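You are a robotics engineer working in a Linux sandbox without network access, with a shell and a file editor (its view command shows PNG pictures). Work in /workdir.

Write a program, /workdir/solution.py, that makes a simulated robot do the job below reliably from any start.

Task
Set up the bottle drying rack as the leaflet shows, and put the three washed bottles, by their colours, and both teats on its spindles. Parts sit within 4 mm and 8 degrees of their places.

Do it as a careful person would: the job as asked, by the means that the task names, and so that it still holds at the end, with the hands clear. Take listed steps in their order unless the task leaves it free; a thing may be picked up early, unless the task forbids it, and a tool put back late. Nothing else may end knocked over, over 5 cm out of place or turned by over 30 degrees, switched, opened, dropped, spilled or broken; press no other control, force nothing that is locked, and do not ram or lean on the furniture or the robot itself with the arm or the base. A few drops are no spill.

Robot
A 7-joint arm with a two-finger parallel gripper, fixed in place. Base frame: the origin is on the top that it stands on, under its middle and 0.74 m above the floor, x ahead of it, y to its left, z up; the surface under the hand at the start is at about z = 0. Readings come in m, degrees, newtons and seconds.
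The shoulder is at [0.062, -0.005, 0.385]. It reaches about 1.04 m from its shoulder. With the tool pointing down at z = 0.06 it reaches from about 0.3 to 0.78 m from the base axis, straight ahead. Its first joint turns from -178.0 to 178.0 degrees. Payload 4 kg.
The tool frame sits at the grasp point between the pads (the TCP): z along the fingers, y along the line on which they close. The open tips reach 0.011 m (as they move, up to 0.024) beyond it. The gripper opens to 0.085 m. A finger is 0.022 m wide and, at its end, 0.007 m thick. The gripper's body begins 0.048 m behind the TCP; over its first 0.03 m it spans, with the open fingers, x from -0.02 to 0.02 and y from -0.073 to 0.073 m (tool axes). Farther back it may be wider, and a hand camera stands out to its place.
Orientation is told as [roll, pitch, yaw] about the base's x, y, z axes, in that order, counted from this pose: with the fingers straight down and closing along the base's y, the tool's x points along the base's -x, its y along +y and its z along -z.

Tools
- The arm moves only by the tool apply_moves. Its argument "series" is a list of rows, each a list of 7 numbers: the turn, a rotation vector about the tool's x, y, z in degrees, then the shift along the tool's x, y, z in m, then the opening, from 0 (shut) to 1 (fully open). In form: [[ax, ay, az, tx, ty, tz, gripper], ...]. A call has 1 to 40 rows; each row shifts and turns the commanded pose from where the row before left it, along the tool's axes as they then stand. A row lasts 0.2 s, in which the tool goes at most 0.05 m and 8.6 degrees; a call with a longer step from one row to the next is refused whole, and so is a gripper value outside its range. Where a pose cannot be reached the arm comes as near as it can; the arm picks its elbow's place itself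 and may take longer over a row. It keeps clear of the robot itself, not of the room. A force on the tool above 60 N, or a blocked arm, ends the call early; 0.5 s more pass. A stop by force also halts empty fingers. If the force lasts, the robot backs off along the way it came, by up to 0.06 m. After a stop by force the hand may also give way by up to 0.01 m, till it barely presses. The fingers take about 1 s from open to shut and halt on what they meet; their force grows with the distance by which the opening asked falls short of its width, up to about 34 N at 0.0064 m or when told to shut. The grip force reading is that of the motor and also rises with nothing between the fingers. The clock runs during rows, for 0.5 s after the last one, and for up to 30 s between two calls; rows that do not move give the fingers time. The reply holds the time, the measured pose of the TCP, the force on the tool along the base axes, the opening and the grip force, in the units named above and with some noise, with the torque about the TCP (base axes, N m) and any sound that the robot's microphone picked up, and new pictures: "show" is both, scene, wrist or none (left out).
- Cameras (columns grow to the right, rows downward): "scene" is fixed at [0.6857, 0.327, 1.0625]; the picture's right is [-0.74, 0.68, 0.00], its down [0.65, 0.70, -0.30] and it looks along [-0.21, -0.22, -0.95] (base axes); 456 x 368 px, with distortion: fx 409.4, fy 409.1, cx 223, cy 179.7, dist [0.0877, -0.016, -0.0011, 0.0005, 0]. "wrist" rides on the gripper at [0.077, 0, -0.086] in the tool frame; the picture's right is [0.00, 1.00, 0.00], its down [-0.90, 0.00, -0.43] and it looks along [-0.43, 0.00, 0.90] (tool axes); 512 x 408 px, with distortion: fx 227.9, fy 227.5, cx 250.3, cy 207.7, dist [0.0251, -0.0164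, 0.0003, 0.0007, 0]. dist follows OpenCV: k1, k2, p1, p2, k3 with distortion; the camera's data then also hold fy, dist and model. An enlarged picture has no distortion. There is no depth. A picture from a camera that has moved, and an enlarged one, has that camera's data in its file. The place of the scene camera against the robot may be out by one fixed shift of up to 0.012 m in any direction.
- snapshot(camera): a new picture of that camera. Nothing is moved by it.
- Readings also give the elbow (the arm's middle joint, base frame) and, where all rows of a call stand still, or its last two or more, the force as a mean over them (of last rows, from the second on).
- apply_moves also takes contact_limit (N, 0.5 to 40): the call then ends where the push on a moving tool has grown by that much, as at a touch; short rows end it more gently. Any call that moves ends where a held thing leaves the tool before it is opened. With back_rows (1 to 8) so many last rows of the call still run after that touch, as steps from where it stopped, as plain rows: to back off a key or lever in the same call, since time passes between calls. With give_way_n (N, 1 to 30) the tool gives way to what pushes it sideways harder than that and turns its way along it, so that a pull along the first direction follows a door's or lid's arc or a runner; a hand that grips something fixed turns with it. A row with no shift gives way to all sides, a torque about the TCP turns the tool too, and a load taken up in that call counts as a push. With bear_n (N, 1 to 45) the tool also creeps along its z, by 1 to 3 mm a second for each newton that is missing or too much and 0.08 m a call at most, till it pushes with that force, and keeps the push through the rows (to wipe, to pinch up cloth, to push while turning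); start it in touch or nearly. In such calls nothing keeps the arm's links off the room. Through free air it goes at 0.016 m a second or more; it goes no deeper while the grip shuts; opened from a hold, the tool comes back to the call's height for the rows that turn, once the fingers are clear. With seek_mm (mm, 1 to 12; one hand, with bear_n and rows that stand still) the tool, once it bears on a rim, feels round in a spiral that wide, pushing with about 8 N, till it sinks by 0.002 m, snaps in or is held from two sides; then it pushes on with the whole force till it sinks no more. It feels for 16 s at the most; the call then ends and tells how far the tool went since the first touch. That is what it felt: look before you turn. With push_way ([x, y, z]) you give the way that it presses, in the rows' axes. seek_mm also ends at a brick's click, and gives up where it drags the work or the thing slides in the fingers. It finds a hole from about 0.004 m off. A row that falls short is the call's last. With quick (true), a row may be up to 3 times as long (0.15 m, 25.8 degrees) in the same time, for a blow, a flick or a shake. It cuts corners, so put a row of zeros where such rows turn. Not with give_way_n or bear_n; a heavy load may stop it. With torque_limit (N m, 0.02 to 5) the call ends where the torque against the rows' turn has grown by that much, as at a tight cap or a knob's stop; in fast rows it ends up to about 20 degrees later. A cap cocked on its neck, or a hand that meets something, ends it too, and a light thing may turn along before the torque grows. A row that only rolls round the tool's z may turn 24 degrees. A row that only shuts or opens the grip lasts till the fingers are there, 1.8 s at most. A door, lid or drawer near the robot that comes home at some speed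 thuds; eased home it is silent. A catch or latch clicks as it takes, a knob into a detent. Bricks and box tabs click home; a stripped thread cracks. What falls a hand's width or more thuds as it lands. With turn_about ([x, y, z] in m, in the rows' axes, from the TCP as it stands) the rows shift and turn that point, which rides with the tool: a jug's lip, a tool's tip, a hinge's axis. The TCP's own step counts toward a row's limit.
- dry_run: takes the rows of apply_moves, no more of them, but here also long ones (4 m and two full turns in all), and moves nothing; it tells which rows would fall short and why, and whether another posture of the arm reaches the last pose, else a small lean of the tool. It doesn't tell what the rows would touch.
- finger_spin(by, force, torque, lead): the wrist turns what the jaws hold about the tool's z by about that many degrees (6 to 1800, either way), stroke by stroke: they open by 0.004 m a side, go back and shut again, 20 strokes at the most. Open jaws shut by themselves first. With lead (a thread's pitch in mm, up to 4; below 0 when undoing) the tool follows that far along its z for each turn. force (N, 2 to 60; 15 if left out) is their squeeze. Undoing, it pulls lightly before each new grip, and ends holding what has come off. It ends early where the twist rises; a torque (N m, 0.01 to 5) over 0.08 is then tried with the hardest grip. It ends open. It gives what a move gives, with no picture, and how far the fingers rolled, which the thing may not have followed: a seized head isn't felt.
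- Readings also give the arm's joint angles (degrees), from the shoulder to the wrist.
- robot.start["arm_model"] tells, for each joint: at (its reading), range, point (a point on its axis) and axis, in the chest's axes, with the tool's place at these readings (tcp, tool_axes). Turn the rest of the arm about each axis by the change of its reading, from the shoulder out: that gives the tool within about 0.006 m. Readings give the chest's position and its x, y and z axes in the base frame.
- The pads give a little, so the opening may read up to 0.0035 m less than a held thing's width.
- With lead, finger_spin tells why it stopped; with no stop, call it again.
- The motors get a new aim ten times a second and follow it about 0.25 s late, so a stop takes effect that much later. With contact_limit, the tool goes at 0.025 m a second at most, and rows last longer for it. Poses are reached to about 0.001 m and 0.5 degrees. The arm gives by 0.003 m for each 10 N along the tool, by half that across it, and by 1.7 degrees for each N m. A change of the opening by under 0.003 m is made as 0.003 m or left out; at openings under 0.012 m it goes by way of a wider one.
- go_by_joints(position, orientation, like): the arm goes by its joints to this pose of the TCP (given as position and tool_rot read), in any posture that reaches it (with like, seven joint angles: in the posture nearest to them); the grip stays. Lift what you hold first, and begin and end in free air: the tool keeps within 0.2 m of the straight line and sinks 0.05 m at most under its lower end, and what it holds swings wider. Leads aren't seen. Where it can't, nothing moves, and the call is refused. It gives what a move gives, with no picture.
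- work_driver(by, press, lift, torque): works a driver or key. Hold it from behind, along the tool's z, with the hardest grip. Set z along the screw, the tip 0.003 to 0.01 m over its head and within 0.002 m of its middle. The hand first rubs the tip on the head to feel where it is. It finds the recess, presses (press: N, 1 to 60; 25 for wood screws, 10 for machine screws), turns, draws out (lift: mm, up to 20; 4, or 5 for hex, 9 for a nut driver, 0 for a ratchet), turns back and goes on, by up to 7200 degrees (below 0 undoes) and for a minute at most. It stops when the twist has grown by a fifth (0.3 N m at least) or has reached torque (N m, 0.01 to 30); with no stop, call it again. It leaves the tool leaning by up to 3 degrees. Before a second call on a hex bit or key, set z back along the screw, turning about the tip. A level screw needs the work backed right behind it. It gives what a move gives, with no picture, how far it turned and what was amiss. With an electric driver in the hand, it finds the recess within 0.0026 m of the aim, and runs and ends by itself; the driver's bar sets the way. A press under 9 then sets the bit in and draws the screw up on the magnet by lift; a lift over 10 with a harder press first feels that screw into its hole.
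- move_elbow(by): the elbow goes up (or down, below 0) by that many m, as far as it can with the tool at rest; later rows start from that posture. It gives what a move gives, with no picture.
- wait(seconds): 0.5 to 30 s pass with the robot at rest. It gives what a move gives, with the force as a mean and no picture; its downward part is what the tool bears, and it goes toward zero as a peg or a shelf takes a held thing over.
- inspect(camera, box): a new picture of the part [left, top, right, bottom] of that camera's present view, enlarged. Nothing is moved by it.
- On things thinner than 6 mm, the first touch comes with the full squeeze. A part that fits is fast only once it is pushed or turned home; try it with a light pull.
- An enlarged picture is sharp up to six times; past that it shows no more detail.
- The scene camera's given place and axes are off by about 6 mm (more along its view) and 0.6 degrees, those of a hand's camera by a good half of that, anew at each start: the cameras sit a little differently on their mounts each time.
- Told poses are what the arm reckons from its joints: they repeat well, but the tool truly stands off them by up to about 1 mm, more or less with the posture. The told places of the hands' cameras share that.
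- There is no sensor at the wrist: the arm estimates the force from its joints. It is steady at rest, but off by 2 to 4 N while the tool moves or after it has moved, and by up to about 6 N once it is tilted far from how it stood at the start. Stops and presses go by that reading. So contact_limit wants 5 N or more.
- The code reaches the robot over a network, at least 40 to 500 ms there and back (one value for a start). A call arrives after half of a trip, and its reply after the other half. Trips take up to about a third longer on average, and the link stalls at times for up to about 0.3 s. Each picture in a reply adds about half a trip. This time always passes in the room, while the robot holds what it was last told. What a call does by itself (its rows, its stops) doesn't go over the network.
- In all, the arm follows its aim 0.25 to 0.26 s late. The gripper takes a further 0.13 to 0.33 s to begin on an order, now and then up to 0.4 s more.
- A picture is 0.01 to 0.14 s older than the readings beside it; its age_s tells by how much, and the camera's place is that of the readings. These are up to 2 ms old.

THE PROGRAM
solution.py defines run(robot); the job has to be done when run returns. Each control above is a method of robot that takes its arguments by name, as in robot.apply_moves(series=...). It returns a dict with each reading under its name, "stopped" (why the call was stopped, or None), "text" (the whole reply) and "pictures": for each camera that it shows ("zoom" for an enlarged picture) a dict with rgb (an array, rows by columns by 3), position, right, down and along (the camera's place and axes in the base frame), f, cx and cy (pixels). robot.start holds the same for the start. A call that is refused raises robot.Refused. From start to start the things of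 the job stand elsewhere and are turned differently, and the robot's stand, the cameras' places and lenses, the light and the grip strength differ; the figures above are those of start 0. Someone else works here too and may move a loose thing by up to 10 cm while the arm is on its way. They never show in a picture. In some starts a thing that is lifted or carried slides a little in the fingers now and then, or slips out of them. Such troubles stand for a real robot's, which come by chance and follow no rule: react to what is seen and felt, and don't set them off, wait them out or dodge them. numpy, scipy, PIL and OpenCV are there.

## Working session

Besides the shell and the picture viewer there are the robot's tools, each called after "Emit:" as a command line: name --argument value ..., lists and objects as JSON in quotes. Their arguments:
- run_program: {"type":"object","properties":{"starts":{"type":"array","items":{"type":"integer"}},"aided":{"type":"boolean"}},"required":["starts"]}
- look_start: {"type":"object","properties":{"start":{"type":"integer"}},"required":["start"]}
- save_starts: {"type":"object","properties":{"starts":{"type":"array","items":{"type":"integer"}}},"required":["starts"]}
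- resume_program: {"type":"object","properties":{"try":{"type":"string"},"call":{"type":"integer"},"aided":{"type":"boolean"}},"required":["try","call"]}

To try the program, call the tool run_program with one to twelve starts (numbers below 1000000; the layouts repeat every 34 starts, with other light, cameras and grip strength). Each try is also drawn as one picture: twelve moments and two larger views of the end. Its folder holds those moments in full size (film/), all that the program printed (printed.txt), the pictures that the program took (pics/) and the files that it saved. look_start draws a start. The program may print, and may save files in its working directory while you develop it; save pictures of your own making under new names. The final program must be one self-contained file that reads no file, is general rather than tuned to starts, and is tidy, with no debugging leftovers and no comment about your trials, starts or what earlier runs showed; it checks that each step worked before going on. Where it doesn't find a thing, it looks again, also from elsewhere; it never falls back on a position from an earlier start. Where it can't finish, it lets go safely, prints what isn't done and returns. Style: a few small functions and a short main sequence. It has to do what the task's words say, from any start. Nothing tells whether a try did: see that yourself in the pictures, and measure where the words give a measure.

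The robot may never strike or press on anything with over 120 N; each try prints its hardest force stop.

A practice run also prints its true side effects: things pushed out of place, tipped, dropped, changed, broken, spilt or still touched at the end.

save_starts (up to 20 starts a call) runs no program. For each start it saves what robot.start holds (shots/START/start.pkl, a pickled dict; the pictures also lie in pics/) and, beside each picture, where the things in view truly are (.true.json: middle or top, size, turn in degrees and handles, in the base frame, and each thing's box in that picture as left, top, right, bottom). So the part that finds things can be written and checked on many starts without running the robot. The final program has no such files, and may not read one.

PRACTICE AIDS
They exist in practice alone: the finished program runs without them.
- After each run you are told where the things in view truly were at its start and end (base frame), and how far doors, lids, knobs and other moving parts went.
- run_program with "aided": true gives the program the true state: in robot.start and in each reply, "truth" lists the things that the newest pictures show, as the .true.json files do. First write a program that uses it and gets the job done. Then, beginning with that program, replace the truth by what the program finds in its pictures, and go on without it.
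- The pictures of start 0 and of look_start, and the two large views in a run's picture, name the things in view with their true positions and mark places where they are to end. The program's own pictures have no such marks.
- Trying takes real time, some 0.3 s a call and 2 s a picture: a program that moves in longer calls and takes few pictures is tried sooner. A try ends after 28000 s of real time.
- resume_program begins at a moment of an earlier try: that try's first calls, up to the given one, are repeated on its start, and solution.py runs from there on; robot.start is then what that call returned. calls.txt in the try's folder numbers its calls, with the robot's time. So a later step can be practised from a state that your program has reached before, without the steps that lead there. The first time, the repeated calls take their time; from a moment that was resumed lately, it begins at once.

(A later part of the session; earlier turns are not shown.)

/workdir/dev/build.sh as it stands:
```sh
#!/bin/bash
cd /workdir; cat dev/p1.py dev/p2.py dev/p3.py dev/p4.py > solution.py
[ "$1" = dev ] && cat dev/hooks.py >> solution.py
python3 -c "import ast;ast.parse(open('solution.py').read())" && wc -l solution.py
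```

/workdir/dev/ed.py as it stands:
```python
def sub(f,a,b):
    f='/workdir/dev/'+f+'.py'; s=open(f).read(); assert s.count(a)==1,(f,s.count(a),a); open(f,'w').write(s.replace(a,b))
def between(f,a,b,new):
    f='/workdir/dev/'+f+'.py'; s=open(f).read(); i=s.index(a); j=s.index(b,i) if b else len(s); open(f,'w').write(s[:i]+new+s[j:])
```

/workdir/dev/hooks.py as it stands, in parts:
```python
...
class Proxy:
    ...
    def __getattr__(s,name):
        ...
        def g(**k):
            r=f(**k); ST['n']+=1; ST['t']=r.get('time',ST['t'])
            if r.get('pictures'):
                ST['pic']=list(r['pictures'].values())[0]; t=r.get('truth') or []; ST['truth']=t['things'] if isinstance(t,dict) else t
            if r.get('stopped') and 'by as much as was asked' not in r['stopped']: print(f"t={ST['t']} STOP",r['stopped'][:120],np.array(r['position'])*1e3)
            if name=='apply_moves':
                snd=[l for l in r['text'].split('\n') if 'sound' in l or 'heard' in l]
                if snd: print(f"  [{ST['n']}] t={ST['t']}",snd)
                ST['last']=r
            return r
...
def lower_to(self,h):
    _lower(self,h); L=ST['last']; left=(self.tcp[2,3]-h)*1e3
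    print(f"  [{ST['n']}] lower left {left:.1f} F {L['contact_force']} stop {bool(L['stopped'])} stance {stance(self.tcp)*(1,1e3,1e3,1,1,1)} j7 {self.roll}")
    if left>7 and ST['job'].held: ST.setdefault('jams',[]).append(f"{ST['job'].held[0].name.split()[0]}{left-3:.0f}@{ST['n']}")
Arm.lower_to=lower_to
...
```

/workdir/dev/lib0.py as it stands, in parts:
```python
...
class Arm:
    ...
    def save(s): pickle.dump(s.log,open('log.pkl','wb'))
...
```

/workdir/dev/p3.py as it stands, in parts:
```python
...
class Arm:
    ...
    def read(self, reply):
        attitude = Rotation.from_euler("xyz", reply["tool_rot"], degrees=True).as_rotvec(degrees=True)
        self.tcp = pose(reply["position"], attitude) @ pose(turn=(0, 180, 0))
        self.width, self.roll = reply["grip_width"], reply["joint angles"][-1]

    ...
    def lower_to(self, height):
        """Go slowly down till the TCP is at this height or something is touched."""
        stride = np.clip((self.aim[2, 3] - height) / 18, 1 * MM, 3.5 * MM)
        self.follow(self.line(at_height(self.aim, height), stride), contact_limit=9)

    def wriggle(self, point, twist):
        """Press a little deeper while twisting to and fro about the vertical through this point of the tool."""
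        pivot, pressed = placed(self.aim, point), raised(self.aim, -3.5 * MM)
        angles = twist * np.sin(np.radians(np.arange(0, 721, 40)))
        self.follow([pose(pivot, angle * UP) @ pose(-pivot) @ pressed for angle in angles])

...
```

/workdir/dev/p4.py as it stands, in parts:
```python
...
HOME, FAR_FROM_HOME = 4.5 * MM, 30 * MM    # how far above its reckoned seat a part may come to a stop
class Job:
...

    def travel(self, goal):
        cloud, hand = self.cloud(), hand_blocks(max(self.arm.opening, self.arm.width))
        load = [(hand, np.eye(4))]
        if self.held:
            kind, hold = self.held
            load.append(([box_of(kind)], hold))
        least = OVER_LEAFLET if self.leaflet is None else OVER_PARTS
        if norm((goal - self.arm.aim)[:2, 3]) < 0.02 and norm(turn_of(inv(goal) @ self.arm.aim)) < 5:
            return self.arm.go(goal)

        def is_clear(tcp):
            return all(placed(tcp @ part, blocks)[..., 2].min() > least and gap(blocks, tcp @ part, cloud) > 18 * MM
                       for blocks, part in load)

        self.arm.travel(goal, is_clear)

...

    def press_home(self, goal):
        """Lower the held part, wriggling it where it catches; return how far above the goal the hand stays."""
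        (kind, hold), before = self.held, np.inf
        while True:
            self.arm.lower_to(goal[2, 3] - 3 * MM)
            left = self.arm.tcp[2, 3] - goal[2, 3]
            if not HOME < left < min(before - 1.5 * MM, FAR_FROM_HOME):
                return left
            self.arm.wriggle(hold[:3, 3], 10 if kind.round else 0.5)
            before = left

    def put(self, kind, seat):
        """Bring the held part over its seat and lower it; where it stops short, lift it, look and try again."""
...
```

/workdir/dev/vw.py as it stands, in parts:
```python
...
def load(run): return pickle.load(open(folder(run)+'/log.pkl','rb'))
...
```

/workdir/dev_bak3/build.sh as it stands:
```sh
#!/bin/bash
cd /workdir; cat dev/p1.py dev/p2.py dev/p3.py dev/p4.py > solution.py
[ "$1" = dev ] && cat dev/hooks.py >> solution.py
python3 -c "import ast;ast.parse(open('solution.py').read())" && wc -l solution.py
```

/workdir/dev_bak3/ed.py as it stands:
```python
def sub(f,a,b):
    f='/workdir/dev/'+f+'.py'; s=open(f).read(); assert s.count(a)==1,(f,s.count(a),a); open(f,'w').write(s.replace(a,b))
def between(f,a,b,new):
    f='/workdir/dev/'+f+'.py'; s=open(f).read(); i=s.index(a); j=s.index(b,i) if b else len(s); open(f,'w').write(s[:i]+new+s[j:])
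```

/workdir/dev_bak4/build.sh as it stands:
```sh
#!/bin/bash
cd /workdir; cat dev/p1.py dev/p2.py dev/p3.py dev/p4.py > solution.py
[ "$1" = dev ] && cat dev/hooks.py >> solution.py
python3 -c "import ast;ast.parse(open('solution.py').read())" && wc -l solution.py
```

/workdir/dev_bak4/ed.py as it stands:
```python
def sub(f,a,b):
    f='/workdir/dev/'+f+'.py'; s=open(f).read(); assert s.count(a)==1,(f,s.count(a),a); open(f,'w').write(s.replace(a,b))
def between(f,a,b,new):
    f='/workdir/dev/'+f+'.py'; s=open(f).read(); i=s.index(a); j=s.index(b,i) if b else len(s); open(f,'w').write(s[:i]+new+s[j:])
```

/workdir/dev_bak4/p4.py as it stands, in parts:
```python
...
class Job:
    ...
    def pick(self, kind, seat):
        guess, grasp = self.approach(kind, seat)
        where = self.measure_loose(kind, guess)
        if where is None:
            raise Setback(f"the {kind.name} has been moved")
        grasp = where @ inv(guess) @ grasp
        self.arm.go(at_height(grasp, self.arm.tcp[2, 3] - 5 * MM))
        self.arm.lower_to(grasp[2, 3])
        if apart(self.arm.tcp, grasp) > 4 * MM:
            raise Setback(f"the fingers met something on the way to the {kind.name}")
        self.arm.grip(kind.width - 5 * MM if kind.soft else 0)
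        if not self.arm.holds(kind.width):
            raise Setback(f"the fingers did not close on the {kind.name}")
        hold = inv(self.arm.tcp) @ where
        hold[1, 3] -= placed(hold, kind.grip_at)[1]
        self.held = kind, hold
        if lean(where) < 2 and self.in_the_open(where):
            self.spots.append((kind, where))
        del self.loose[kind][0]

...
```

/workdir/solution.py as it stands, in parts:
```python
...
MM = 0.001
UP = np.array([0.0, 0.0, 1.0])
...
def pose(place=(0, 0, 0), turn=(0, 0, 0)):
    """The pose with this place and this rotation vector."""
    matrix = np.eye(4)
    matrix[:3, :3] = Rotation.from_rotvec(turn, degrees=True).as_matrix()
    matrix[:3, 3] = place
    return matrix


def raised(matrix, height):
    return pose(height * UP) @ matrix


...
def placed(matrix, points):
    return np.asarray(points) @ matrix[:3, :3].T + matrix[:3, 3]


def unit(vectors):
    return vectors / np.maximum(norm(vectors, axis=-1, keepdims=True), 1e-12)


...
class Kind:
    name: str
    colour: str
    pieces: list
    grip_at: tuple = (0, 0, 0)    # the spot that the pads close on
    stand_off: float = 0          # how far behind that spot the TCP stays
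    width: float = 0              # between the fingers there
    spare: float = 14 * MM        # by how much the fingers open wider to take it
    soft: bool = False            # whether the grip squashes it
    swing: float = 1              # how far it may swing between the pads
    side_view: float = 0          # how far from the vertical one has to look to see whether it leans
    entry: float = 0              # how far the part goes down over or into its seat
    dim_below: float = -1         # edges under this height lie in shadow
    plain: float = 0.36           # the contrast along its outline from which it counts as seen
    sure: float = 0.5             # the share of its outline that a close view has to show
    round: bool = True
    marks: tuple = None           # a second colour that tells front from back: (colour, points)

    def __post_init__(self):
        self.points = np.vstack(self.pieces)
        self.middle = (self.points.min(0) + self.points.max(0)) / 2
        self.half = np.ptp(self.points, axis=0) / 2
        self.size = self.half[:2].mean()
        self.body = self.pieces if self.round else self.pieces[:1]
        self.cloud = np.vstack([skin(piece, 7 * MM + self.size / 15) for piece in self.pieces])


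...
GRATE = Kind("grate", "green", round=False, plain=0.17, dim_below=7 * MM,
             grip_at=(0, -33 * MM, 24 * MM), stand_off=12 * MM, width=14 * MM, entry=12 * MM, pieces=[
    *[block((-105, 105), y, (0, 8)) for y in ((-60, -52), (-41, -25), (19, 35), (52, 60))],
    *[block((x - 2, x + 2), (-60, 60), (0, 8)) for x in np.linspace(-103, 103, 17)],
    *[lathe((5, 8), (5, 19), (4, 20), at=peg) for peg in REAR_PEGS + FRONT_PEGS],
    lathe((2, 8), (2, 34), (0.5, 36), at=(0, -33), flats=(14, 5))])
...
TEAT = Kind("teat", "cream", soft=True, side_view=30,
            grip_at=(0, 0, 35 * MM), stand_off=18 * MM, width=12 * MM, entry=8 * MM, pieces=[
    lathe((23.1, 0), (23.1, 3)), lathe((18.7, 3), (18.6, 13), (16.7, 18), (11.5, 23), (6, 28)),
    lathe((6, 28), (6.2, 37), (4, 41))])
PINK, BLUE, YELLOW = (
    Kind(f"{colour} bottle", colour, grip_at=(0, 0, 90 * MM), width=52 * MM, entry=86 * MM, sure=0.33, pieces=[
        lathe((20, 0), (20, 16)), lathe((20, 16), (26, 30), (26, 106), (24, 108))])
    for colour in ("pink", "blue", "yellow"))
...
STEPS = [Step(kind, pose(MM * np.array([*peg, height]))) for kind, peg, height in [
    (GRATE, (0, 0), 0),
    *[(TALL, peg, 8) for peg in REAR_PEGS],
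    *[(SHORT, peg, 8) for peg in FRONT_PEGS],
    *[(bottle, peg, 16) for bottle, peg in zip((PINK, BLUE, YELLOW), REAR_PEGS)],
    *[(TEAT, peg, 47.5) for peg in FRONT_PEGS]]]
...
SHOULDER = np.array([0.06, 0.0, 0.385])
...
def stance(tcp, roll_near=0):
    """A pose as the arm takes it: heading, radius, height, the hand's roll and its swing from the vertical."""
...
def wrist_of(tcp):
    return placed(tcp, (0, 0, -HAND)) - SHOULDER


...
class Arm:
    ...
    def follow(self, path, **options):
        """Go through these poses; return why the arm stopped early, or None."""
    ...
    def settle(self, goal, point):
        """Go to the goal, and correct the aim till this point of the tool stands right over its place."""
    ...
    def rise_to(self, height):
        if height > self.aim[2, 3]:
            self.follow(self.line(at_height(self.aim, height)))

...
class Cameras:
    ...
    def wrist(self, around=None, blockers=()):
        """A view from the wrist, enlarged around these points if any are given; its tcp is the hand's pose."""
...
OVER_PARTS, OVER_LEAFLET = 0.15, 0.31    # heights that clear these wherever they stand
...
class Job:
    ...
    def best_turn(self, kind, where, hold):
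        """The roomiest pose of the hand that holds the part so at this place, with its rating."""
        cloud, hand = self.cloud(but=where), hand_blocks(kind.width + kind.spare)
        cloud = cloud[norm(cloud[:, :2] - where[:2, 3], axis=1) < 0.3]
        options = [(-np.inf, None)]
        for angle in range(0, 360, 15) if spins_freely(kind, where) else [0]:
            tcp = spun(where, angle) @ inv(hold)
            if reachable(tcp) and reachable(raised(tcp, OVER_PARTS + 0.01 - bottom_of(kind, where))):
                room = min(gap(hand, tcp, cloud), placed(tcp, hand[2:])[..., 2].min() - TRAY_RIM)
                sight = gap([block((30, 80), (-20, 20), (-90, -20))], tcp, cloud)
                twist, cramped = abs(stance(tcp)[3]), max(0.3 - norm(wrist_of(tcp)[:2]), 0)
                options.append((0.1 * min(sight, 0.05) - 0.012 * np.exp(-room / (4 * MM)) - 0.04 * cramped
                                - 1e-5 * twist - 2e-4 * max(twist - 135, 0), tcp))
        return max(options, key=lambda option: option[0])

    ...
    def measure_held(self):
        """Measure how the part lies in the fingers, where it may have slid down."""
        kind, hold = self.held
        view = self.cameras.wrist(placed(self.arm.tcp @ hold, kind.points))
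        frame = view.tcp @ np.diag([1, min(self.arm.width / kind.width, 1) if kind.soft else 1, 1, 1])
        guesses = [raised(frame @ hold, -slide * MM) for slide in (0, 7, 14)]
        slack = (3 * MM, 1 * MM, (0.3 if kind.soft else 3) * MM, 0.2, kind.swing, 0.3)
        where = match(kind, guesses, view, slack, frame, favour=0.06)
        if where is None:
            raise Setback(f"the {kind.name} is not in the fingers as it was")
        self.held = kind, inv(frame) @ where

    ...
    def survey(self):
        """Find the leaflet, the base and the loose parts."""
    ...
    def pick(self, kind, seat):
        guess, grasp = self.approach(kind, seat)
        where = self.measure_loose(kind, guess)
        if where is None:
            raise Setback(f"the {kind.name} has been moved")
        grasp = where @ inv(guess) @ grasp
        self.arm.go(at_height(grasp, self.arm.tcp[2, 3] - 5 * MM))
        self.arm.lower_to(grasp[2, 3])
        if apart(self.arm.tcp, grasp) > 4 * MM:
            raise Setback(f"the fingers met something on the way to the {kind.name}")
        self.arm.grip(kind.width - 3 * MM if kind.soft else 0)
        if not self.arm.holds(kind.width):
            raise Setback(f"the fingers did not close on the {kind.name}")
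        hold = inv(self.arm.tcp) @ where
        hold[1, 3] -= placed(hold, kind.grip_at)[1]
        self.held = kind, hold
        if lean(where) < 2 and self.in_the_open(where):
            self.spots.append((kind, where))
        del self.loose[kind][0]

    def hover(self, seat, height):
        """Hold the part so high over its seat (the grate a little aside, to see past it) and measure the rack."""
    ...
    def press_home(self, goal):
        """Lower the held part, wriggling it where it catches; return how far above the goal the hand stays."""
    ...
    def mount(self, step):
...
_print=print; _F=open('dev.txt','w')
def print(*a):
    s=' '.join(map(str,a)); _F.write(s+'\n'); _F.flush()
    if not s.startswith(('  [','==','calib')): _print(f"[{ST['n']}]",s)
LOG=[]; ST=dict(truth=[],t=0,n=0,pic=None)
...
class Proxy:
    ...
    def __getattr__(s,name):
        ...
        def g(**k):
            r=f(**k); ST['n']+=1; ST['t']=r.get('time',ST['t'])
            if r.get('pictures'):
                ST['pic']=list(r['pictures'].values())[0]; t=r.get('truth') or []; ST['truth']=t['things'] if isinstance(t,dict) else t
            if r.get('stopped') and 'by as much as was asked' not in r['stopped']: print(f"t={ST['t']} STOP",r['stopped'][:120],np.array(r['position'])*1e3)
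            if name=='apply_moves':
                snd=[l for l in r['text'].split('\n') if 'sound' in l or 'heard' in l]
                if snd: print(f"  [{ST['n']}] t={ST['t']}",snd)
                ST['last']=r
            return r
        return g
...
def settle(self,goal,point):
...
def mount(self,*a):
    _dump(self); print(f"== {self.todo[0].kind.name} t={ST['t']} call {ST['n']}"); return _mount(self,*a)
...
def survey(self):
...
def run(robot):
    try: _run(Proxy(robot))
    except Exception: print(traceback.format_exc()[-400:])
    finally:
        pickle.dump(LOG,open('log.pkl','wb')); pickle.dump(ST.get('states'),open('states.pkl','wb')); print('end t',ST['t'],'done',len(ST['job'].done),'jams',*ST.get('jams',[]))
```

```bash
cd /workdir; cat > /tmp/e3.py <<'E'
import sys; sys.path.insert(0,'/workdir/dev')
from ed import *
sub('p4','kind.width - 3 * MM if kind.soft','kind.width - 5 * MM if kind.soft')
sub('p4','for slide in (0, 7, 14)]','for slide in ((0,) if kind.soft else (0, 7, 14))]')
sub('hooks',"                ST['last']=r\n","""                ST['last']=r; e=np.array(r['elbow'])-SHOULDER; p=np.array(r['position'])-SHOULDER; w=wrist_of(pose(r['position'],Rotation.from_euler('xyz',r['tool_rot'],degrees=True).as_rotvec(degrees=True))@pose(turn=(0,180,0)))
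                ST.setdefault('elb',[]).append((ST['n'],*np.array(r['elbow'])*1e3,e@np.cross(UP,unit(w*(1,1,0)))*1e3,*w*1e3,*r['joint angles']))
""")
sub('hooks',"pickle.dump(LOG,open('log.pkl','wb'));","pickle.dump(LOG,open('log.pkl','wb')); E=np.array(ST['elb']); np.save('elb.npy',E); print('elbow minx %.0f minz %.0f side %.0f..%.0f'%(E[:,1].min(),E[:,3].min(),E[:,4].min(),E[:,4].max()));")
E
python3 /tmp/e3.py; bash dev/build.sh dev; cat > dev/x9.py <<'E'

_put=Job.put
def put(self,kind,seat):
    if kind is not TEAT: return _put(self,kind,seat)
    _,goal=self.best_turn(kind,self.rack@seat,self.held[1]); seat=inv(self.rack)@goal@self.held[1]
    self.hover(seat,OVER_PARTS-(self.rack@seat)[2,3]); res=''
    for off in ((0,0),(1,0),(-1,0),(0,1),(0,-1),(2,0),(-2,0),(0,2),(0,-2),(0,0)):
        self.hover(seat,kind.entry+0.022); self.measure_held()
        goal=self.rack@seat@inv(self.held[1])@pose((off[0]*MM,off[1]*MM,0))
        self.arm.settle(raised(goal,kind.entry+6*MM),self.held[1][:3,3]); n=ST['n']
        left=self.press_home(goal)*1e3; res+=f" {off}:{left:.0f}/{(ST['n']-n)//2}/w{self.arm.width*1e3:.1f}"
        self.arm.rise_to(goal[2,3]+kind.entry+.01)
    _print(res.replace(', ',',')); _put(self,kind,seat)
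Job.put=put
def work(self):
    self.survey()
    for i in (0,4,5,9,10): self.mount(STEPS[i])
Job.work=work
def _run(robot): Job(robot).work()
E
cat dev/x9.py >> solution.py
```

```text
1169 solution.py
```

Emit:
run_program --starts '[5,10]' --aided true

```text
start 5: the program ran to its end; ended at 423 s after 290 calls; force stops 0; side effects: none; picture: runs/029_start5/film.png
truly, at the start (base frame, m): white drip base middle [0.442, -0.249, 0.013], turned 0.0 degrees; green rack grate middle [0.139, -0.26, 0.022], turned 90.0 degrees; tall white spindle middle [0.634, -0.336, 0.051], turned 0.0 degrees; tall white spindle middle [0.662, -0.262, 0.051], turned -176.0 degrees; tall white spindle middle [0.666, -0.169, 0.051], turned -127.0 degrees; short purple spindle middle [0.255, -0.346, 0.028], turned 0.0 degrees; short purple spindle middle [0.255, -0.292, 0.028], turned 0.0 degrees; washed pink bottle middle [0.849, -0.266, 0.054], turned -125.0 degrees; washed blue bottle middle [0.754, -0.172, 0.058], turned -1.0 degrees; washed yellow bottle middle [0.727, -0.336, 0.058], turned 0.0 degrees; washed silicone teat middle [0.255, -0.236, 0.025], turned 0.0 degrees; washed silicone teat middle [0.255, -0.176, 0.025], turned 0.0 degrees; grate tray middle [0.183, -0.26, 0.007], turned 0.0 degrees
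truly, at the end (base frame, m): white drip base middle [0.442, -0.249, 0.013], turned 0.0 degrees; green rack grate middle [0.443, -0.239, 0.031], turned 0.0 degrees; tall white spindle middle [0.634, -0.336, 0.051], turned 0.0 degrees; tall white spindle middle [0.662, -0.262, 0.051], turned -176.0 degrees; tall white spindle middle [0.666, -0.169, 0.051], turned -127.0 degrees; short purple spindle middle [0.505, -0.271, 0.045], turned 32.0 degrees; short purple spindle middle [0.381, -0.272, 0.045], turned -74.0 degrees; washed pink bottle middle [0.849, -0.266, 0.054], turned -125.0 degrees; washed blue bottle middle [0.754, -0.172, 0.058], turned -1.0 degrees; washed yellow bottle middle [0.727, -0.336, 0.058], turned 0.0 degrees; washed silicone teat middle [0.382, -0.272, 0.081], turned 26.0 degrees; washed silicone teat middle [0.506, -0.271, 0.081], turned 5.0 degrees; bottle rack leaflet middle [0.342, 0.03, 0.133], turned -3.0 degrees; washed bottle tray middle [0.682, -0.26, 0.007], turned 0.0 degrees; grate tray middle [0.183, -0.26, 0.007], turned 0.0 degrees
 (0,0):1/0/w12.4 (1,0):0/0/w12.4 (-1,0):0/0/w12.4 (0,1):1/0/w12.4 (0,-1):0/0/w12.0 (2,0):0/0/w12.0 (-2,0):0/0/w12.0 (0,2):0/0/w12.0 (0,-2):1/0/w12.0 (0,0):0/0/w12.0
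 (0,0):0/1/w12.4 (1,0):-0/0/w12.4 (-1,0):0/0/w12.4 (0,1):0/0/w12.4 (0,-1):0/0/w12.0 (2,0):0/0/w12.0 (-2,0):-0/0/w12.0 (0,2):0/0/w12.0 (0,-2):0/1/w12.0 (0,0):0/0/w12.0
[290] elbow minx 44 minz 609 side -218..33
[290] end t 421.9 done 5 jams short9@49 teat7@199 teat7@258

start 10: the program ran to its end; ended at 465 s after 284 calls; force stops 0; side effects: none; picture: runs/029_start10/film.png
truly, at the start (base frame, m): white drip base middle [0.292, 0.398, 0.013], turned 95.0 degrees; green rack grate middle [0.31, 0.089, 0.022], turned 180.0 degrees; tall white spindle middle [0.423, 0.599, 0.051], turned 91.0 degrees; tall white spindle middle [0.347, 0.598, 0.051], turned 91.0 degrees; tall white spindle middle [0.271, 0.597, 0.051], turned 91.0 degrees; short purple spindle middle [0.396, 0.205, 0.028], turned 90.0 degrees; short purple spindle middle [0.342, 0.205, 0.028], turned 90.0 degrees; washed pink bottle middle [0.35, 0.678, 0.058], turned 25.0 degrees; washed blue bottle middle [0.27, 0.69, 0.058], turned 91.0 degrees; washed yellow bottle middle [0.422, 0.692, 0.058], turned 91.0 degrees; washed silicone teat middle [0.286, 0.205, 0.025], turned 90.0 degrees; washed silicone teat middle [0.226, 0.205, 0.025], turned 90.0 degrees; bottle rack leaflet middle [0.009, 0.467, 0.133], turned 86.0 degrees
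truly, at the end (base frame, m): white drip base middle [0.294, 0.398, 0.013], turned 95.0 degrees; green rack grate middle [0.285, 0.398, 0.031], turned 95.0 degrees; tall white spindle middle [0.423, 0.599, 0.051], turned 91.0 degrees; tall white spindle middle [0.347, 0.598, 0.051], turned 91.0 degrees; tall white spindle middle [0.271, 0.597, 0.051], turned 91.0 degrees; short purple spindle middle [0.313, 0.462, 0.045], turned 102.0 degrees; washed pink bottle middle [0.35, 0.678, 0.058], turned 25.0 degrees; washed blue bottle middle [0.27, 0.69, 0.058], turned 91.0 degrees; washed yellow bottle middle [0.422, 0.692, 0.058], turned 91.0 degrees; washed silicone teat middle [0.324, 0.338, 0.081], turned 86.0 degrees; washed silicone teat middle [0.313, 0.463, 0.081], turned 92.0 degrees; bottle rack leaflet middle [0.009, 0.467, 0.133], turned 86.0 degrees; washed bottle tray middle [0.346, 0.646, 0.007], turned 91.0 degrees; grate tray middle [0.31, 0.133, 0.007], turned 90.0 degrees
 (0,0):0/1/w12.4 (1,0):1/0/w12.4 (-1,0):0/0/w12.4 (0,1):-0/0/w12.1 (0,-1):-0/0/w12.1 (2,0):0/0/w12.1 (-2,0):0/0/w12.1 (0,2):1/0/w12.1 (0,-2):0/1/w12.1 (0,0):0/0/w12.1
 (0,0):1/0/w12.1 (1,0):1/0/w12.1 (-1,0):0/0/w12.1 (0,1):0/0/w12.1 (0,-1):1/1/w12.1 (2,0):1/0/w12.1 (-2,0):0/0/w12.1 (0,2):0/0/w12.1 (0,-2):0/0/w11.6 (0,0):0/0/w11.6
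[284] elbow minx 92 minz 625 side -161..60
[284] end t 463.9 done 5 jams short10@48 short10@71 teat8@96 teat5@153 teat5@227
```

```bash
cd /workdir; for s in 5 10; do echo "#$s"; grep -A16 "== teat" runs/029_start$s/dev.txt | cut -c1-130 | grep "grip\|lower\|held\|==" | sed 's/stance.*//'; done; python3 - <<'E'
import numpy as np
np.set_printoptions(precision=0,suppress=True,linewidth=200)
E=np.load('/workdir/runs/029_start5/elb.npy'); print(E[:60:2])
E
```

```text
#5
#10
[[   2.  240.  -93.  754.   -4.  382. -189.  149.  -26.   29.    1.  106.   -1.   45. -140.]
 [   8.  170. -265.  693. -146.  380. -284.  149.  -66.   44.  -49.   95.   37.   59.   19.]
 [  14.   44. -197.  756.  -75.  103. -326.  110.  -93.   28.  -27.  123.   13.   41.  -33.]
 [  18.   96. -294.  684.  -65.  113. -315.   -5.  -82.   45.  -16.  128.   23.   19.  -42.]
 [  21.  114. -317.  656.  -55.  111. -316.  -38.  -79.   50.  -12.  127.   24.   14.  -43.]
 [  23.  272. -199.  689.  -25.  302. -238.    6.  -42.   44.   -5.  119.  -14.   10. -128.]
 [  27.  287. -214.  667.  -20.  327. -271.  -10.  -42.   48.   -4.  111.  -14.   14. -127.]
 [  29.  294. -225.  653.  -23.  327. -272.  -29.  -43.   51.   -4.  111.  -14.   12. -126.]
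 [  31.  271. -193.  693.  -14.  326. -271.   27.  -41.   43.   -2.  111.  -15.   19. -126.]
 [  37.   96. -199.  754.  -81.  196. -291.  115.  -78.   29.  -29.  121.   24.   35.  -28.]
 [  40.  171. -265.  693.  -54.  194. -292.    6.  -66.   43.  -13.  125.   34.   15.  -36.]
 [  42.  203. -280.  665.  -35.  194. -293.  -30.  -62.   48.   -7.  125.   36.    9.  -38.]
 [  45.  261. -208.  690.  -28.  320. -272.   22.  -45.   44.   -6.  112.   10.   25. -104.]
 [  49.  277. -216.  673.  -24.  320. -272.   -3.  -44.   47.   -5.  112.   10.   21. -104.]
 [  51.  284. -219.  666.  -22.  321. -272.  -13.  -43.   48.   -4.  112.    9.   20. -103.]
 [  53.  247. -191.  709.  -24.  320. -273.   52.  -44.   40.   -6.  111.    7.   29. -101.]
 [  59.   91. -227.  738.  -85.  197. -347.  115.  -81.   33.  -28.  112.   24.   40.  -22.]
 [  62.  146. -288.  680.  -67.  196. -348.    7.  -72.   46.  -16.  116.   31.   23.  -33.]
 [  64.  166. -305.  655.  -58.  196. -347.  -28.  -70.   50.  -13.  116.   34.   18.  -36.]
 [  67.  285. -260.  627. -105.  449. -274.   22.  -48.   55.  -29.   89.   34.   45.  -30.]
 [  71.  290. -263.  619. -104.  446. -273.    6.  -48.   56.  -28.   90.   35.   43.  -31.]
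 [  73.  298. -265.  609. -101.  446. -273.  -11.  -47.   58.  -27.   90.   36.   41.  -31.]
 [  77.  104. -170.  767.  -75.  196. -236.  115.  -73.   25.  -30.  129.   24.   31.  -34.]
 [  81.  211. -232.  702.  -31.  196. -237.    6.  -56.   41.   -7.  133.   37.    8.  -46.]
 [  84.  238. -238.  683.  -15.  197. -237.  -16.  -52.   45.   -2.  133.   37.    3.  -47.]
 [  86.  165. -217.  730.  -99.  325. -273.  128.  -63.   35.  -33.  106.   26.   46.  -30.]
 [  91.  202. -242.  698.  -93.  317. -269.   54.  -58.   42.  -26.  112.   34.   32.  -37.]
 [  93.  202. -242.  699.  -93.  317. -268.   54.  -58.   42.  -26.  112.   34.   32.  -37.]
 [  95.  212. -246.  691.  -90.  318. -268.   40.  -57.   44.  -24.  112.   35.   30.  -38.]
 [  97.  190. -239.  706.  -99.  317. -268.   70.  -60.   41.  -29.  111.   34.   35.  -37.]]
```

```bash
cd /workdir; for s in 5 10; do echo "#$s"; grep -A9 "measure_loose teat" runs/029_start$s/dev.txt | cut -c1-130 | grep "grip\|lower\|held" | sed 's/stance.*//'; done; grep -n "" runs/028_start3/calls.txt | sed -n '178,190p' | cut -c1-150; grep -A22 "== pink" runs/028_start3/dev.txt | cut -c1-170 | head -24
```

```text
#5
  [80] grip 26.0 0.0
  [84] lower left 0.6 F [-0.3, 1.1, 0.6] stop False 
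  [85] grip 9.6 9.7
  [90] measure_held  teat          sup 0.94 moved [-0.8  1.1 -0.2] err [ 0.6 -1.2  1.3] lean 1.7/0
  [95] lower left 3.8 F [-0.6, 0.4, 4.8] stop False 
  [99] measure_held  teat          sup 0.97 moved [-0.8  0.2 -0.2] err [ 0.7 -0.7  0.5] lean 0.3/1
  [187] grip 26.4 0.0
  [191] lower left -0.2 F [-0.2, -0.7, 1.9] stop False 
  [192] grip 9.6 9.7
  [197] measure_held  teat          sup 1.00 moved [-1.4  1.2 -0.4] err [ 0.4 -0.8 -0.2] lean 0.5/0
  [199] lower left 10.2 F [0.2, -1.6, 1.7] stop True 
  [201] lower left 3.5 F [-2.0, 0.7, 6.1] stop False 
#10
  [81] grip 26.4 0.1
  [85] lower left -0.3 F [-2.0, -0.8, -1.0] stop False 
  [86] grip 9.2 14.9
  [91] measure_held  teat          sup 0.95 moved [-0.9 -1.1 -0.3] err [1.5 0.  0.3] lean 1.6/0
  [96] lower left 10.8 F [-1.1, -1.1, -0.1] stop True 
  [98] lower left 3.0 F [-1.8, -1.3, 3.4] stop False 
  [184] grip 26.4 0.1
  [188] lower left 0.8 F [-1.4, -0.1, 0.1] stop False 
  [189] grip 9.2 14.4
  [194] measure_held  teat          sup 0.84 moved [-0.8 -0.5 -0. ] err [1.  1.  1.3] lean 1.5/1
  [199] lower left 3.9 F [-1.5, -1.7, 5.3] stop False 
  [203] measure_held  teat          sup 0.94 moved [ 0.3 -0.6 -0.4] err [ 1.4 -0.1  1. ] lean 0.3/0
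178:178 302.8 s apply_moves
179:179 302.9 s inspect
180:180 304.3 s apply_moves
181:181 309.2 s apply_moves
182:182 311.2 s apply_moves
183:183 319.2 s apply_moves
184:184 325.6 s apply_moves
185:185 329.6 s apply_moves
186:186 333.9 s apply_moves
187:187 335.2 s apply_moves
188:188 336.7 s apply_moves
189:189 337.9 s apply_moves
190:190 339.2 s apply_moves
== pink bottle t=294.1 call 173
  [176] measure_loose pink bottle   sup 1.00 moved [-0.1 -0.  -3.8] err [ 0.4 -2.5 -1.8] lean 0.0/0
  [177] grip 66.8 0.1
  [179] measure_loose pink bottle   sup 1.00 moved [-0.3 -0.  -0.2] err [ 0.  -2.5 -1.9] lean 0.0/0
  [181] lower left 0.9 F [2.5, 1.8, 4.7] stop False stance [-27.3 876.4  95.5  -5.4  -0.  -34.5] j7 3.1
  [182] grip 51.2 37.8
t=319.2 STOP stopped in row 37: the arm was blocked (forearm on something outside); the commanded pose is now the measured one [ 150.  -365.1  157.3]
Setback: stopped in row 37: the arm was blocked (forearm on something outside); the commanded pose is now the measured one
Setback: the arm fell short
  [186] lower left 13.8 F [0.2, 2.4, 4.8] stop True stance [-26.4 643.7 100.1   6.5   0.4 -34.5] j7 43.4
  [187] grip 66.0 0.0
  [189] grip 80.1 0.0
  [191] grip 84.8 0.2
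  [193] measure_rack  drip base     sup 0.99 moved [-0.3  1.2  0.3] err [ 1.7 -1.3 -0.1] lean 0.1/0 yaw 0.2
  [194] measure_rack  drip base     sup 0.99 moved [ 0.  -0.   0.3] err [ 1.7 -1.3 -0.2] lean 0.1/0 yaw 0.1
  [195] measure_seated grate         sup 0.90 moved [ 0.9 -1.6  0.4] err [ 1.1 -1.8  0.4] lean 0.2/0 yaw 0.2
  [196] measure_rack  grate         sup 0.90 moved [ 0.9 -1.5  0.3] err [ 1.1 -1.8  0.3] lean 0.1/0 yaw 0.1
  [197] measure_seated tall spindle  sup 0.96 moved [0.1 0.1 0.3] err [ 2.3 -1.2  0.1] lean 0.8/0
  [198] measure_rack  grate         sup 0.92 moved [ 0.  -0.1  0.4] err [ 1.1 -1.9  0.4] lean 0.1/0 yaw 0.2
  [199] measure_seated tall spindle  sup 0.97 moved [-0.5  0.2  0.5] err [ 1.2 -2.   0.4] lean 0.5/0
  [200] measure_rack  grate         sup 0.92 moved [-0.   0.1  0.4] err [ 1.1 -1.8  0.4] lean 0.1/0 yaw 0.2
  [201] measure_seated tall spindle  sup 0.99 moved [-0.3 -0.   0.9] err [ 0.9 -1.5  1. ] lean 0.1/0
  [202] measure_rack  grate         sup 0.92 moved [ 0.  -0.1  0.4] err [ 1.1 -1.9  0.4] lean 0.1/0 yaw 0.2
--
```

```bash
cd /workdir; awk '/== tall/{f++} f==2' runs/028_start3/dev.txt | cut -c1-150 | grep -v "grip\|loose" | head -42; python3 - <<'E'
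import json,glob,numpy as np
m=[]
for s in range(34):
    T=[t for f in glob.glob(f'/workdir/shots/{s}/pics/*.true.json') for t in json.load(open(f))['things'] if 'tray' not in t['name'] and 'leaflet' not in t['name']]
    t=min(T,key=lambda t:t['centre'][0]); m.append((t['centre'][0],t['centre'][1],s))
print(sorted(m)[:12])
E
```

```text
== tall spindle t=94.2 call 52
  [60] lower left 0.4 F [-0.3, 1.1, 4.0] stop False stance [-32.2 677.8  88.3 -69.4   0.2   0. ] j7 -51.8
  [63] measure_rack  grate         sup 0.94 moved [-0.1  0.4 -0.1] err [ 1.7 -1.7 -0.1] lean 0.1/0 yaw -0.4
  [65] measure_rack  grate         sup 0.98 moved [-0.1 -0.1 -0.3] err [ 1.6 -1.9 -0.3] lean 0.1/0 yaw -0.4
  [66] measure_held  tall spindle  sup 0.92 moved [-1.   1.6 -0.3] err [ 2.  -2.3 -0.5] lean 1.1/0
  [70] settle 4 miss(tool) [ 0.6  0.1 -1. ]
  [71] lower left 14.8 F [0.3, -0.1, 2.2] stop True stance [-39.4 508.1 117.5  -4.6  -0.4  -1.2] j7 20.8
  [73] lower left 14.7 F [0.9, -1.2, 4.5] stop True stance [-39.5 509.3 117.4  -4.5  -0.1  -1.4] j7 21.2
  [75] measure_rack  grate         sup 0.97 moved [ 0.1 -0.1 -0.4] err [ 1.7 -1.9 -0.4] lean 0.1/0 yaw -0.4
  [76] measure_held  tall spindle  sup 0.91 moved [-1.3  1.1  0.2] err [ 1.6 -2.3 -0.4] lean 1.7/1
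  [80] settle 4 miss(tool) [-0.4  0.4  0.2]
  [81] lower left 14.9 F [0.5, 0.5, 3.1] stop True stance [-39.5 507.6 117.4  -4.5  -0.4  -2.5] j7 21.3
  [83] lower left 14.9 F [1.0, 0.7, 1.5] stop True stance [-39.4 507.8 117.4  -4.6  -0.1  -2.7] j7 20.7
  [85] measure_rack  grate         sup 0.96 moved [-0.   0.2 -0.4] err [ 1.7 -1.7 -0.4] lean 0.1/0 yaw -0.4
  [86] measure_held  tall spindle  sup 0.86 moved [-0.2  0.1  0.1] err [ 1.1 -2.6 -0.2] lean 0.3/1
  [90] settle 4 miss(tool) [-0.  -0.7  0.3]
  [91] lower left 15.1 F [0.7, 1.9, 2.6] stop True stance [-39.4 508.5 117.7  -4.5  -0.4  -3.1] j7 20.3
  [93] lower left 14.9 F [0.5, 0.3, 3.3] stop True stance [-39.4 509.3 117.5  -4.7  -0.2  -3.2] j7 19.5
  [95] measure_rack  grate         sup 0.95 moved [ 0.  -0.1 -0.4] err [ 1.7 -1.8 -0.4] lean 0.1/0 yaw -0.4
  [96] measure_held  tall spindle  sup 0.92 moved [-0.8  0.8  0.1] err [ 1.4 -2.1  0.2] lean 0.8/0
  [99] settle 3 miss(tool) [0.1 0.3 0.5]
  [100] lower left 3.2 F [1.5, 2.5, 8.2] stop False stance [-39.4 505.3 105.5  -4.6   0.1  -3.7] j7 20.6
  [103] measure_rack  grate         sup 0.93 moved [-0.1 -0.  -0.4] err [ 1.6 -1.8 -0.4] lean 0.2/0 yaw -0.4
  [104] measure_seated tall spindle  sup 0.89 moved [-0.5 -0.1  0. ] err [ 1.4 -2.5 -0. ] lean 0.7/0
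[(0.039, -0.36, 27), (0.039, -0.36, 32), (0.039, -0.31, 15), (0.039, -0.26, 16), (0.065, 0.479, 6), (0.089, -0.31, 1), (0.089, -0.31, 9), (0.089, -0.31, 29), (0.089, -0.26, 4), (0.089, -0.26, 7), (0.089, -0.26, 22), (0.139, -0.36, 3)]
```

```bash
cd /workdir; cat > /tmp/e4.py <<'E'
import sys; sys.path.insert(0,'/workdir/dev')
from ed import *
sub('p1','swing: float = 1              #','swing: float = 0.3            #')
sub('p1','width=14 * MM, entry=12 * MM, pieces','width=14 * MM, entry=12 * MM, swing=1, pieces')
sub('p1','entry=86 * MM, sure=0.33, pieces=[\n        lathe','entry=86 * MM,\n         swing=1, sure=0.33, pieces=[lathe')
sub('p4','''                twist, cramped = abs(stance(tcp)[3]), max(0.3 - norm(wrist_of(tcp)[:2]), 0)
''','''                twist, wrist = abs(stance(tcp)[3]), wrist_of(tcp)
                cramped = max(0.3 - norm(wrist[:2]), 0) + max(0.25 - wrist[0], 0)    # the elbow would swing back
''')
sub('p4','- 0.04 * cramped','- 0.05 * cramped')
E
python3 /tmp/e4.py; bash dev/build.sh dev; cat > dev/x10.py <<'E'

def wr_spiral(self,point,twist):
    pivot,pressed=placed(self.aim,point),raised(self.aim,-3.5*MM); path=[]
    for i in range(37):
        r=np.interp(i,(0,4,30,36),(0,1,3,0))*MM; a=np.radians(i*30)
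        path.append(pose(pivot+r*np.array([np.cos(a),np.sin(a),0]),twist*np.sin(np.radians(40*i))*UP)@pose(-pivot)@pressed)
    self.follow(path)
_wr=Arm.wriggle
def seek(self,point,twist):
    down=self.aim[:3,:3].T@-UP
    self.follow([self.aim]*3,bear_n=12,seek_mm=4,push_way=down.tolist()); self.aim=self.tcp; ST['txt']=ST['last']['stopped']
_put=Job.put
def put(self,kind,seat):
    if kind is GRATE: return _put(self,kind,seat)
    _,goal=self.best_turn(kind,self.rack@seat,self.held[1]); seat=inv(self.rack)@goal@self.held[1]
    self.hover(seat,OVER_PARTS-(self.rack@seat)[2,3]); res={n:'' for n in 'EFG'}; H=self.held
    for off in ((0,0),(1.2,0),(-1.2,0),(0,1.2),(0,-1.2),(2.4,0),(-2.4,0),(0,2.4),(0,-2.4)):
        for n,f in zip('EFG',(_wr,wr_spiral,seek)):
            Arm.wriggle=f; R=self.rack
            self.hover(seat,kind.entry+0.022); self.measure_held()
            goal=self.rack@seat@inv(self.held[1])@pose((off[0]*MM,off[1]*MM,0))
            self.arm.settle(raised(goal,kind.entry+6*MM),self.held[1][:3,3]); k=ST['n']
            left=self.press_home(goal)*1e3; res[n]+=f" {off}:{'IN' if left<4.5 else round(left)}/{(ST['n']-k)//2}"
            self.arm.rise_to(goal[2,3]+kind.entry+.01)
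    for n in res: _print(kind.name[:5],n,res[n].replace(', ',','))
    _print(ST.get('txt')); Arm.wriggle=wr_spiral; _put(self,kind,seat)
Job.put=put
def work(self):
    self.survey()
    for i in (0,2,4): self.mount(STEPS[i])
Job.work=work
def _run(robot): Job(robot).work()
_p2=print
def print(*a):
    if not str(a[0]).startswith(('t=','end')): _p2(*a)
E
cat dev/x10.py >> solution.py
```

```text
1170 solution.py
```

Emit:
run_program --starts '[3,13]' --aided true

```text
start 3: the program ran to its end; ended at 946 s after 546 calls; force stops 0; side effects: none; picture: runs/030_start3/film.png
truly, at the start (base frame, m): white drip base middle [0.448, -0.356, 0.013], turned -2.0 degrees; green rack grate middle [0.139, -0.36, 0.022], turned 90.0 degrees; tall white spindle middle [0.634, -0.436, 0.051], turned 0.0 degrees; tall white spindle middle [0.634, -0.36, 0.051], turned 0.0 degrees; tall white spindle middle [0.634, -0.284, 0.051], turned 0.0 degrees; short purple spindle middle [0.255, -0.446, 0.028], turned 0.0 degrees; short purple spindle middle [0.255, -0.392, 0.028], turned 0.0 degrees; washed pink bottle middle [0.839, -0.399, 0.054], turned -11.0 degrees; washed blue bottle middle [0.727, -0.284, 0.058], turned 0.0 degrees; washed yellow bottle middle [0.727, -0.436, 0.058], turned 0.0 degrees; washed silicone teat middle [0.255, -0.336, 0.025], turned 0.0 degrees; washed silicone teat middle [0.255, -0.276, 0.025], turned 0.0 degrees; bottle rack leaflet middle [0.542, -0.071, 0.133], turned -2.0 degrees; washed bottle tray middle [0.682, -0.36, 0.007], turned 0.0 degrees
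truly, at the end (base frame, m): white drip base middle [0.452, -0.365, 0.013], turned -3.0 degrees; green rack grate middle [0.453, -0.356, 0.031], turned -3.0 degrees; tall white spindle middle [0.454, -0.329, 0.068], turned 38.0 degrees; tall white spindle middle [0.634, -0.36, 0.051], turned 0.0 degrees; tall white spindle middle [0.634, -0.284, 0.051], turned 0.0 degrees; short purple spindle middle [0.255, -0.446, 0.028], turned 0.0 degrees; short purple spindle middle [0.39, -0.386, 0.045], turned -60.0 degrees; washed pink bottle middle [0.839, -0.399, 0.054], turned -11.0 degrees; washed blue bottle middle [0.727, -0.284, 0.058], turned 0.0 degrees; washed yellow bottle middle [0.727, -0.436, 0.058], turned 0.0 degrees; washed silicone teat middle [0.255, -0.336, 0.025], turned 0.0 degrees; washed silicone teat middle [0.255, -0.276, 0.025], turned 0.0 degrees; grate tray middle [0.183, -0.36, 0.007], turned 0.0 degrees; washed bottle tray middle [0.682, -0.36, 0.007], turned 0.0 degrees; bottle rack leaflet middle [0.542, -0.071, 0.133], turned -2.0 degrees
tall  E  (0,0):IN/1 (1.2,0):12/1 (-1.2,0):IN/0 (0,1.2):12/1 (0,-1.2):IN/0 (2.4,0):11/1 (-2.4,0):IN/0 (0,2.4):12/1 (0,-2.4):IN/0
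tall  F  (0,0):IN/0 (1.2,0):IN/1 (-1.2,0):IN/0 (0,1.2):IN/1 (0,-1.2):IN/0 (2.4,0):11/1 (-2.4,0):IN/0 (0,2.4):12/1 (0,-2.4):IN/1
tall  G  (0,0):IN/0 (1.2,0):IN/1 (-1.2,0):IN/0 (0,1.2):IN/1 (0,-1.2):IN/1 (2.4,0):IN/1 (-2.4,0):IN/0 (0,2.4):IN/1 (0,-2.4):IN/0
stopped in row 3: it sank and bears again, or is held from two sides; the commanded pose is now the measured one
short E  (0,0):IN/0 (1.2,0):IN/0 (-1.2,0):IN/0 (0,1.2):IN/0 (0,-1.2):IN/1 (2.4,0):12/1 (-2.4,0):IN/1 (0,2.4):IN/0 (0,-2.4):12/1
short F  (0,0):IN/1 (1.2,0):IN/0 (-1.2,0):IN/0 (0,1.2):IN/0 (0,-1.2):IN/1 (2.4,0):IN/1 (-2.4,0):IN/0 (0,2.4):IN/0 (0,-2.4):IN/1
short G  (0,0):IN/0 (1.2,0):IN/1 (-1.2,0):IN/0 (0,1.2):IN/0 (0,-1.2):IN/1 (2.4,0):IN/1 (-2.4,0):IN/1 (0,2.4):IN/0 (0,-2.4):IN/1
stopped in row 3: it sank and bears again, or is held from two sides; the commanded pose is now the measured one
[546] elbow minx 169 minz 493 side -78..146

start 13: the program ran to its end; ended at 903 s after 514 calls; force stops 0; side effects: none; picture: runs/030_start13/film.png
truly, at the start (base frame, m): white drip base middle [0.495, -0.082, 0.013], turned 135.0 degrees; green rack grate middle [0.722, -0.283, 0.022], turned -135.0 degrees; tall white spindle middle [0.426, 0.12, 0.051], turned 135.0 degrees; tall white spindle middle [0.372, 0.067, 0.051], turned 135.0 degrees; tall white spindle middle [0.318, 0.013, 0.051], turned 135.0 degrees; short purple spindle middle [0.701, -0.14, 0.028], turned 135.0 degrees; short purple spindle middle [0.663, -0.179, 0.028], turned 135.0 degrees; washed pink bottle middle [0.306, 0.132, 0.058], turned 135.0 degrees; washed blue bottle middle [0.245, 0.069, 0.058], turned -138.0 degrees; washed yellow bottle middle [0.262, 0.231, 0.054], turned 25.0 degrees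; washed silicone teat middle [0.623, -0.218, 0.025], turned 135.0 degrees; washed silicone teat middle [0.581, -0.261, 0.025], turned 135.0 degrees; bottle rack leaflet middle [0.408, -0.346, 0.133], turned 128.0 degrees; grate tray middle [0.691, -0.252, 0.007], turned 135.0 degrees; washed bottle tray middle [0.338, 0.101, 0.007], turned 135.0 degrees
truly, at the end (base frame, m): white drip base middle [0.451, -0.095, 0.013], turned 128.0 degrees; green rack grate middle [0.442, -0.101, 0.031], turned 128.0 degrees; tall white spindle middle [0.426, 0.12, 0.051], turned 135.0 degrees; tall white spindle middle [0.372, 0.067, 0.051], turned 135.0 degrees; tall white spindle middle [0.421, -0.117, 0.068], turned 156.0 degrees; short purple spindle middle [0.701, -0.14, 0.028], turned 135.0 degrees; short purple spindle middle [0.506, -0.13, 0.045], turned -152.0 degrees; washed pink bottle middle [0.306, 0.132, 0.058], turned 135.0 degrees; washed blue bottle middle [0.245, 0.069, 0.058], turned -138.0 degrees; washed yellow bottle middle [0.262, 0.231, 0.054], turned 25.0 degrees; washed silicone teat middle [0.623, -0.218, 0.025], turned 135.0 degrees; washed silicone teat middle [0.581, -0.261, 0.025], turned 135.0 degrees; bottle rack leaflet middle [0.408, -0.346, 0.133], turned 128.0 degrees; grate tray middle [0.691, -0.252, 0.007], turned 135.0 degrees; washed bottle tray middle [0.338, 0.101, 0.007], turned 135.0 degrees
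tall  E  (0,0):IN/0 (1.2,0):IN/0 (-1.2,0):IN/0 (0,1.2):IN/0 (0,-1.2):IN/0 (2.4,0):IN/0 (-2.4,0):IN/1 (0,2.4):12/1 (0,-2.4):IN/0
tall  F  (0,0):IN/0 (1.2,0):IN/0 (-1.2,0):IN/1 (0,1.2):IN/1 (0,-1.2):IN/0 (2.4,0):IN/0 (-2.4,0):IN/1 (0,2.4):IN/1 (0,-2.4):IN/0
tall  G  (0,0):IN/0 (1.2,0):IN/0 (-1.2,0):IN/0 (0,1.2):IN/1 (0,-1.2):IN/0 (2.4,0):IN/0 (-2.4,0):IN/1 (0,2.4):IN/1 (0,-2.4):IN/0
stopped in row 3: it sank and bears again, or is held from two sides; the commanded pose is now the measured one
short E  (0,0):IN/0 (1.2,0):IN/0 (-1.2,0):IN/0 (0,1.2):IN/0 (0,-1.2):IN/0 (2.4,0):IN/0 (-2.4,0):IN/1 (0,2.4):12/1 (0,-2.4):IN/0
short F  (0,0):IN/0 (1.2,0):IN/0 (-1.2,0):IN/0 (0,1.2):IN/0 (0,-1.2):IN/0 (2.4,0):IN/0 (-2.4,0):IN/1 (0,2.4):IN/1 (0,-2.4):IN/0
short G  (0,0):IN/0 (1.2,0):IN/0 (-1.2,0):IN/0 (0,1.2):IN/0 (0,-1.2):IN/0 (2.4,0):IN/0 (-2.4,0):IN/1 (0,2.4):IN/1 (0,-2.4):IN/0
stopped in row 3: it sank and bears again, or is held from two sides; the commanded pose is now the measured one
[514] elbow minx 213 minz 481 side -123..72
```

```bash
cd /workdir; cat > /tmp/e5.py <<'E'
import sys; sys.path.insert(0,'/workdir/dev')
from ed import *
between('p3','    def wriggle','    def travel','''    def seek(self):
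        """Press down, feeling round in a small spiral till what is held sinks in."""
        self.follow([self.aim] * 3, bear_n=12, seek_mm=4, push_way=(-self.aim[2, :3]).tolist())

''')
between('p4','    def press_home','    def put(','''    def press_home(self, goal):
        """Lower the held part, feeling round where it catches; return how far above the goal the hand stays."""
        before = np.inf
        while True:
            self.arm.lower_to(goal[2, 3] - 3 * MM)
            left = self.arm.tcp[2, 3] - goal[2, 3]
            if not HOME < left < min(before - 1.5 * MM, FAR_FROM_HOME):
                return left
            self.arm.seek()
            before = left

''')
sub('hooks',"if r.get('stopped') and 'by as much as was asked' not in r['stopped']: print(","if 'seek_mm' in k: print(f\"  [{ST['n']}] seek {r['stopped']}\")\n            elif r.get('stopped') and 'by as much as was asked' not in r['stopped']: print(")
sub('hooks',"if left>7 and ST['job'].held:","if left>7.5 and ST['job'].held and sys._getframe(1).f_code.co_name=='press_home':")
E
python3 /tmp/e5.py; bash dev/build.sh dev
cat > dev/score.py <<'E'
# score.py RUN : end check from the printed truth is done by eye; this lists the log's oddities
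import sys,glob,re
for f in sorted(glob.glob(f'/workdir/runs/{int(sys.argv[1]):03d}_*/dev.txt')):
    s=open(f).read(); from collections import Counter
    print(f.split('/')[-2],Counter(re.findall(r'seek (?:stopped in row \d+: )?([^;\n]*)',s)).most_common())
E
ls runs/030_start3
```

```text
1169 solution.py
calls.txt
dev.txt
elb.npy
film
film.png
log.pkl
pics
printed.txt
solution.py
states.pkl
```

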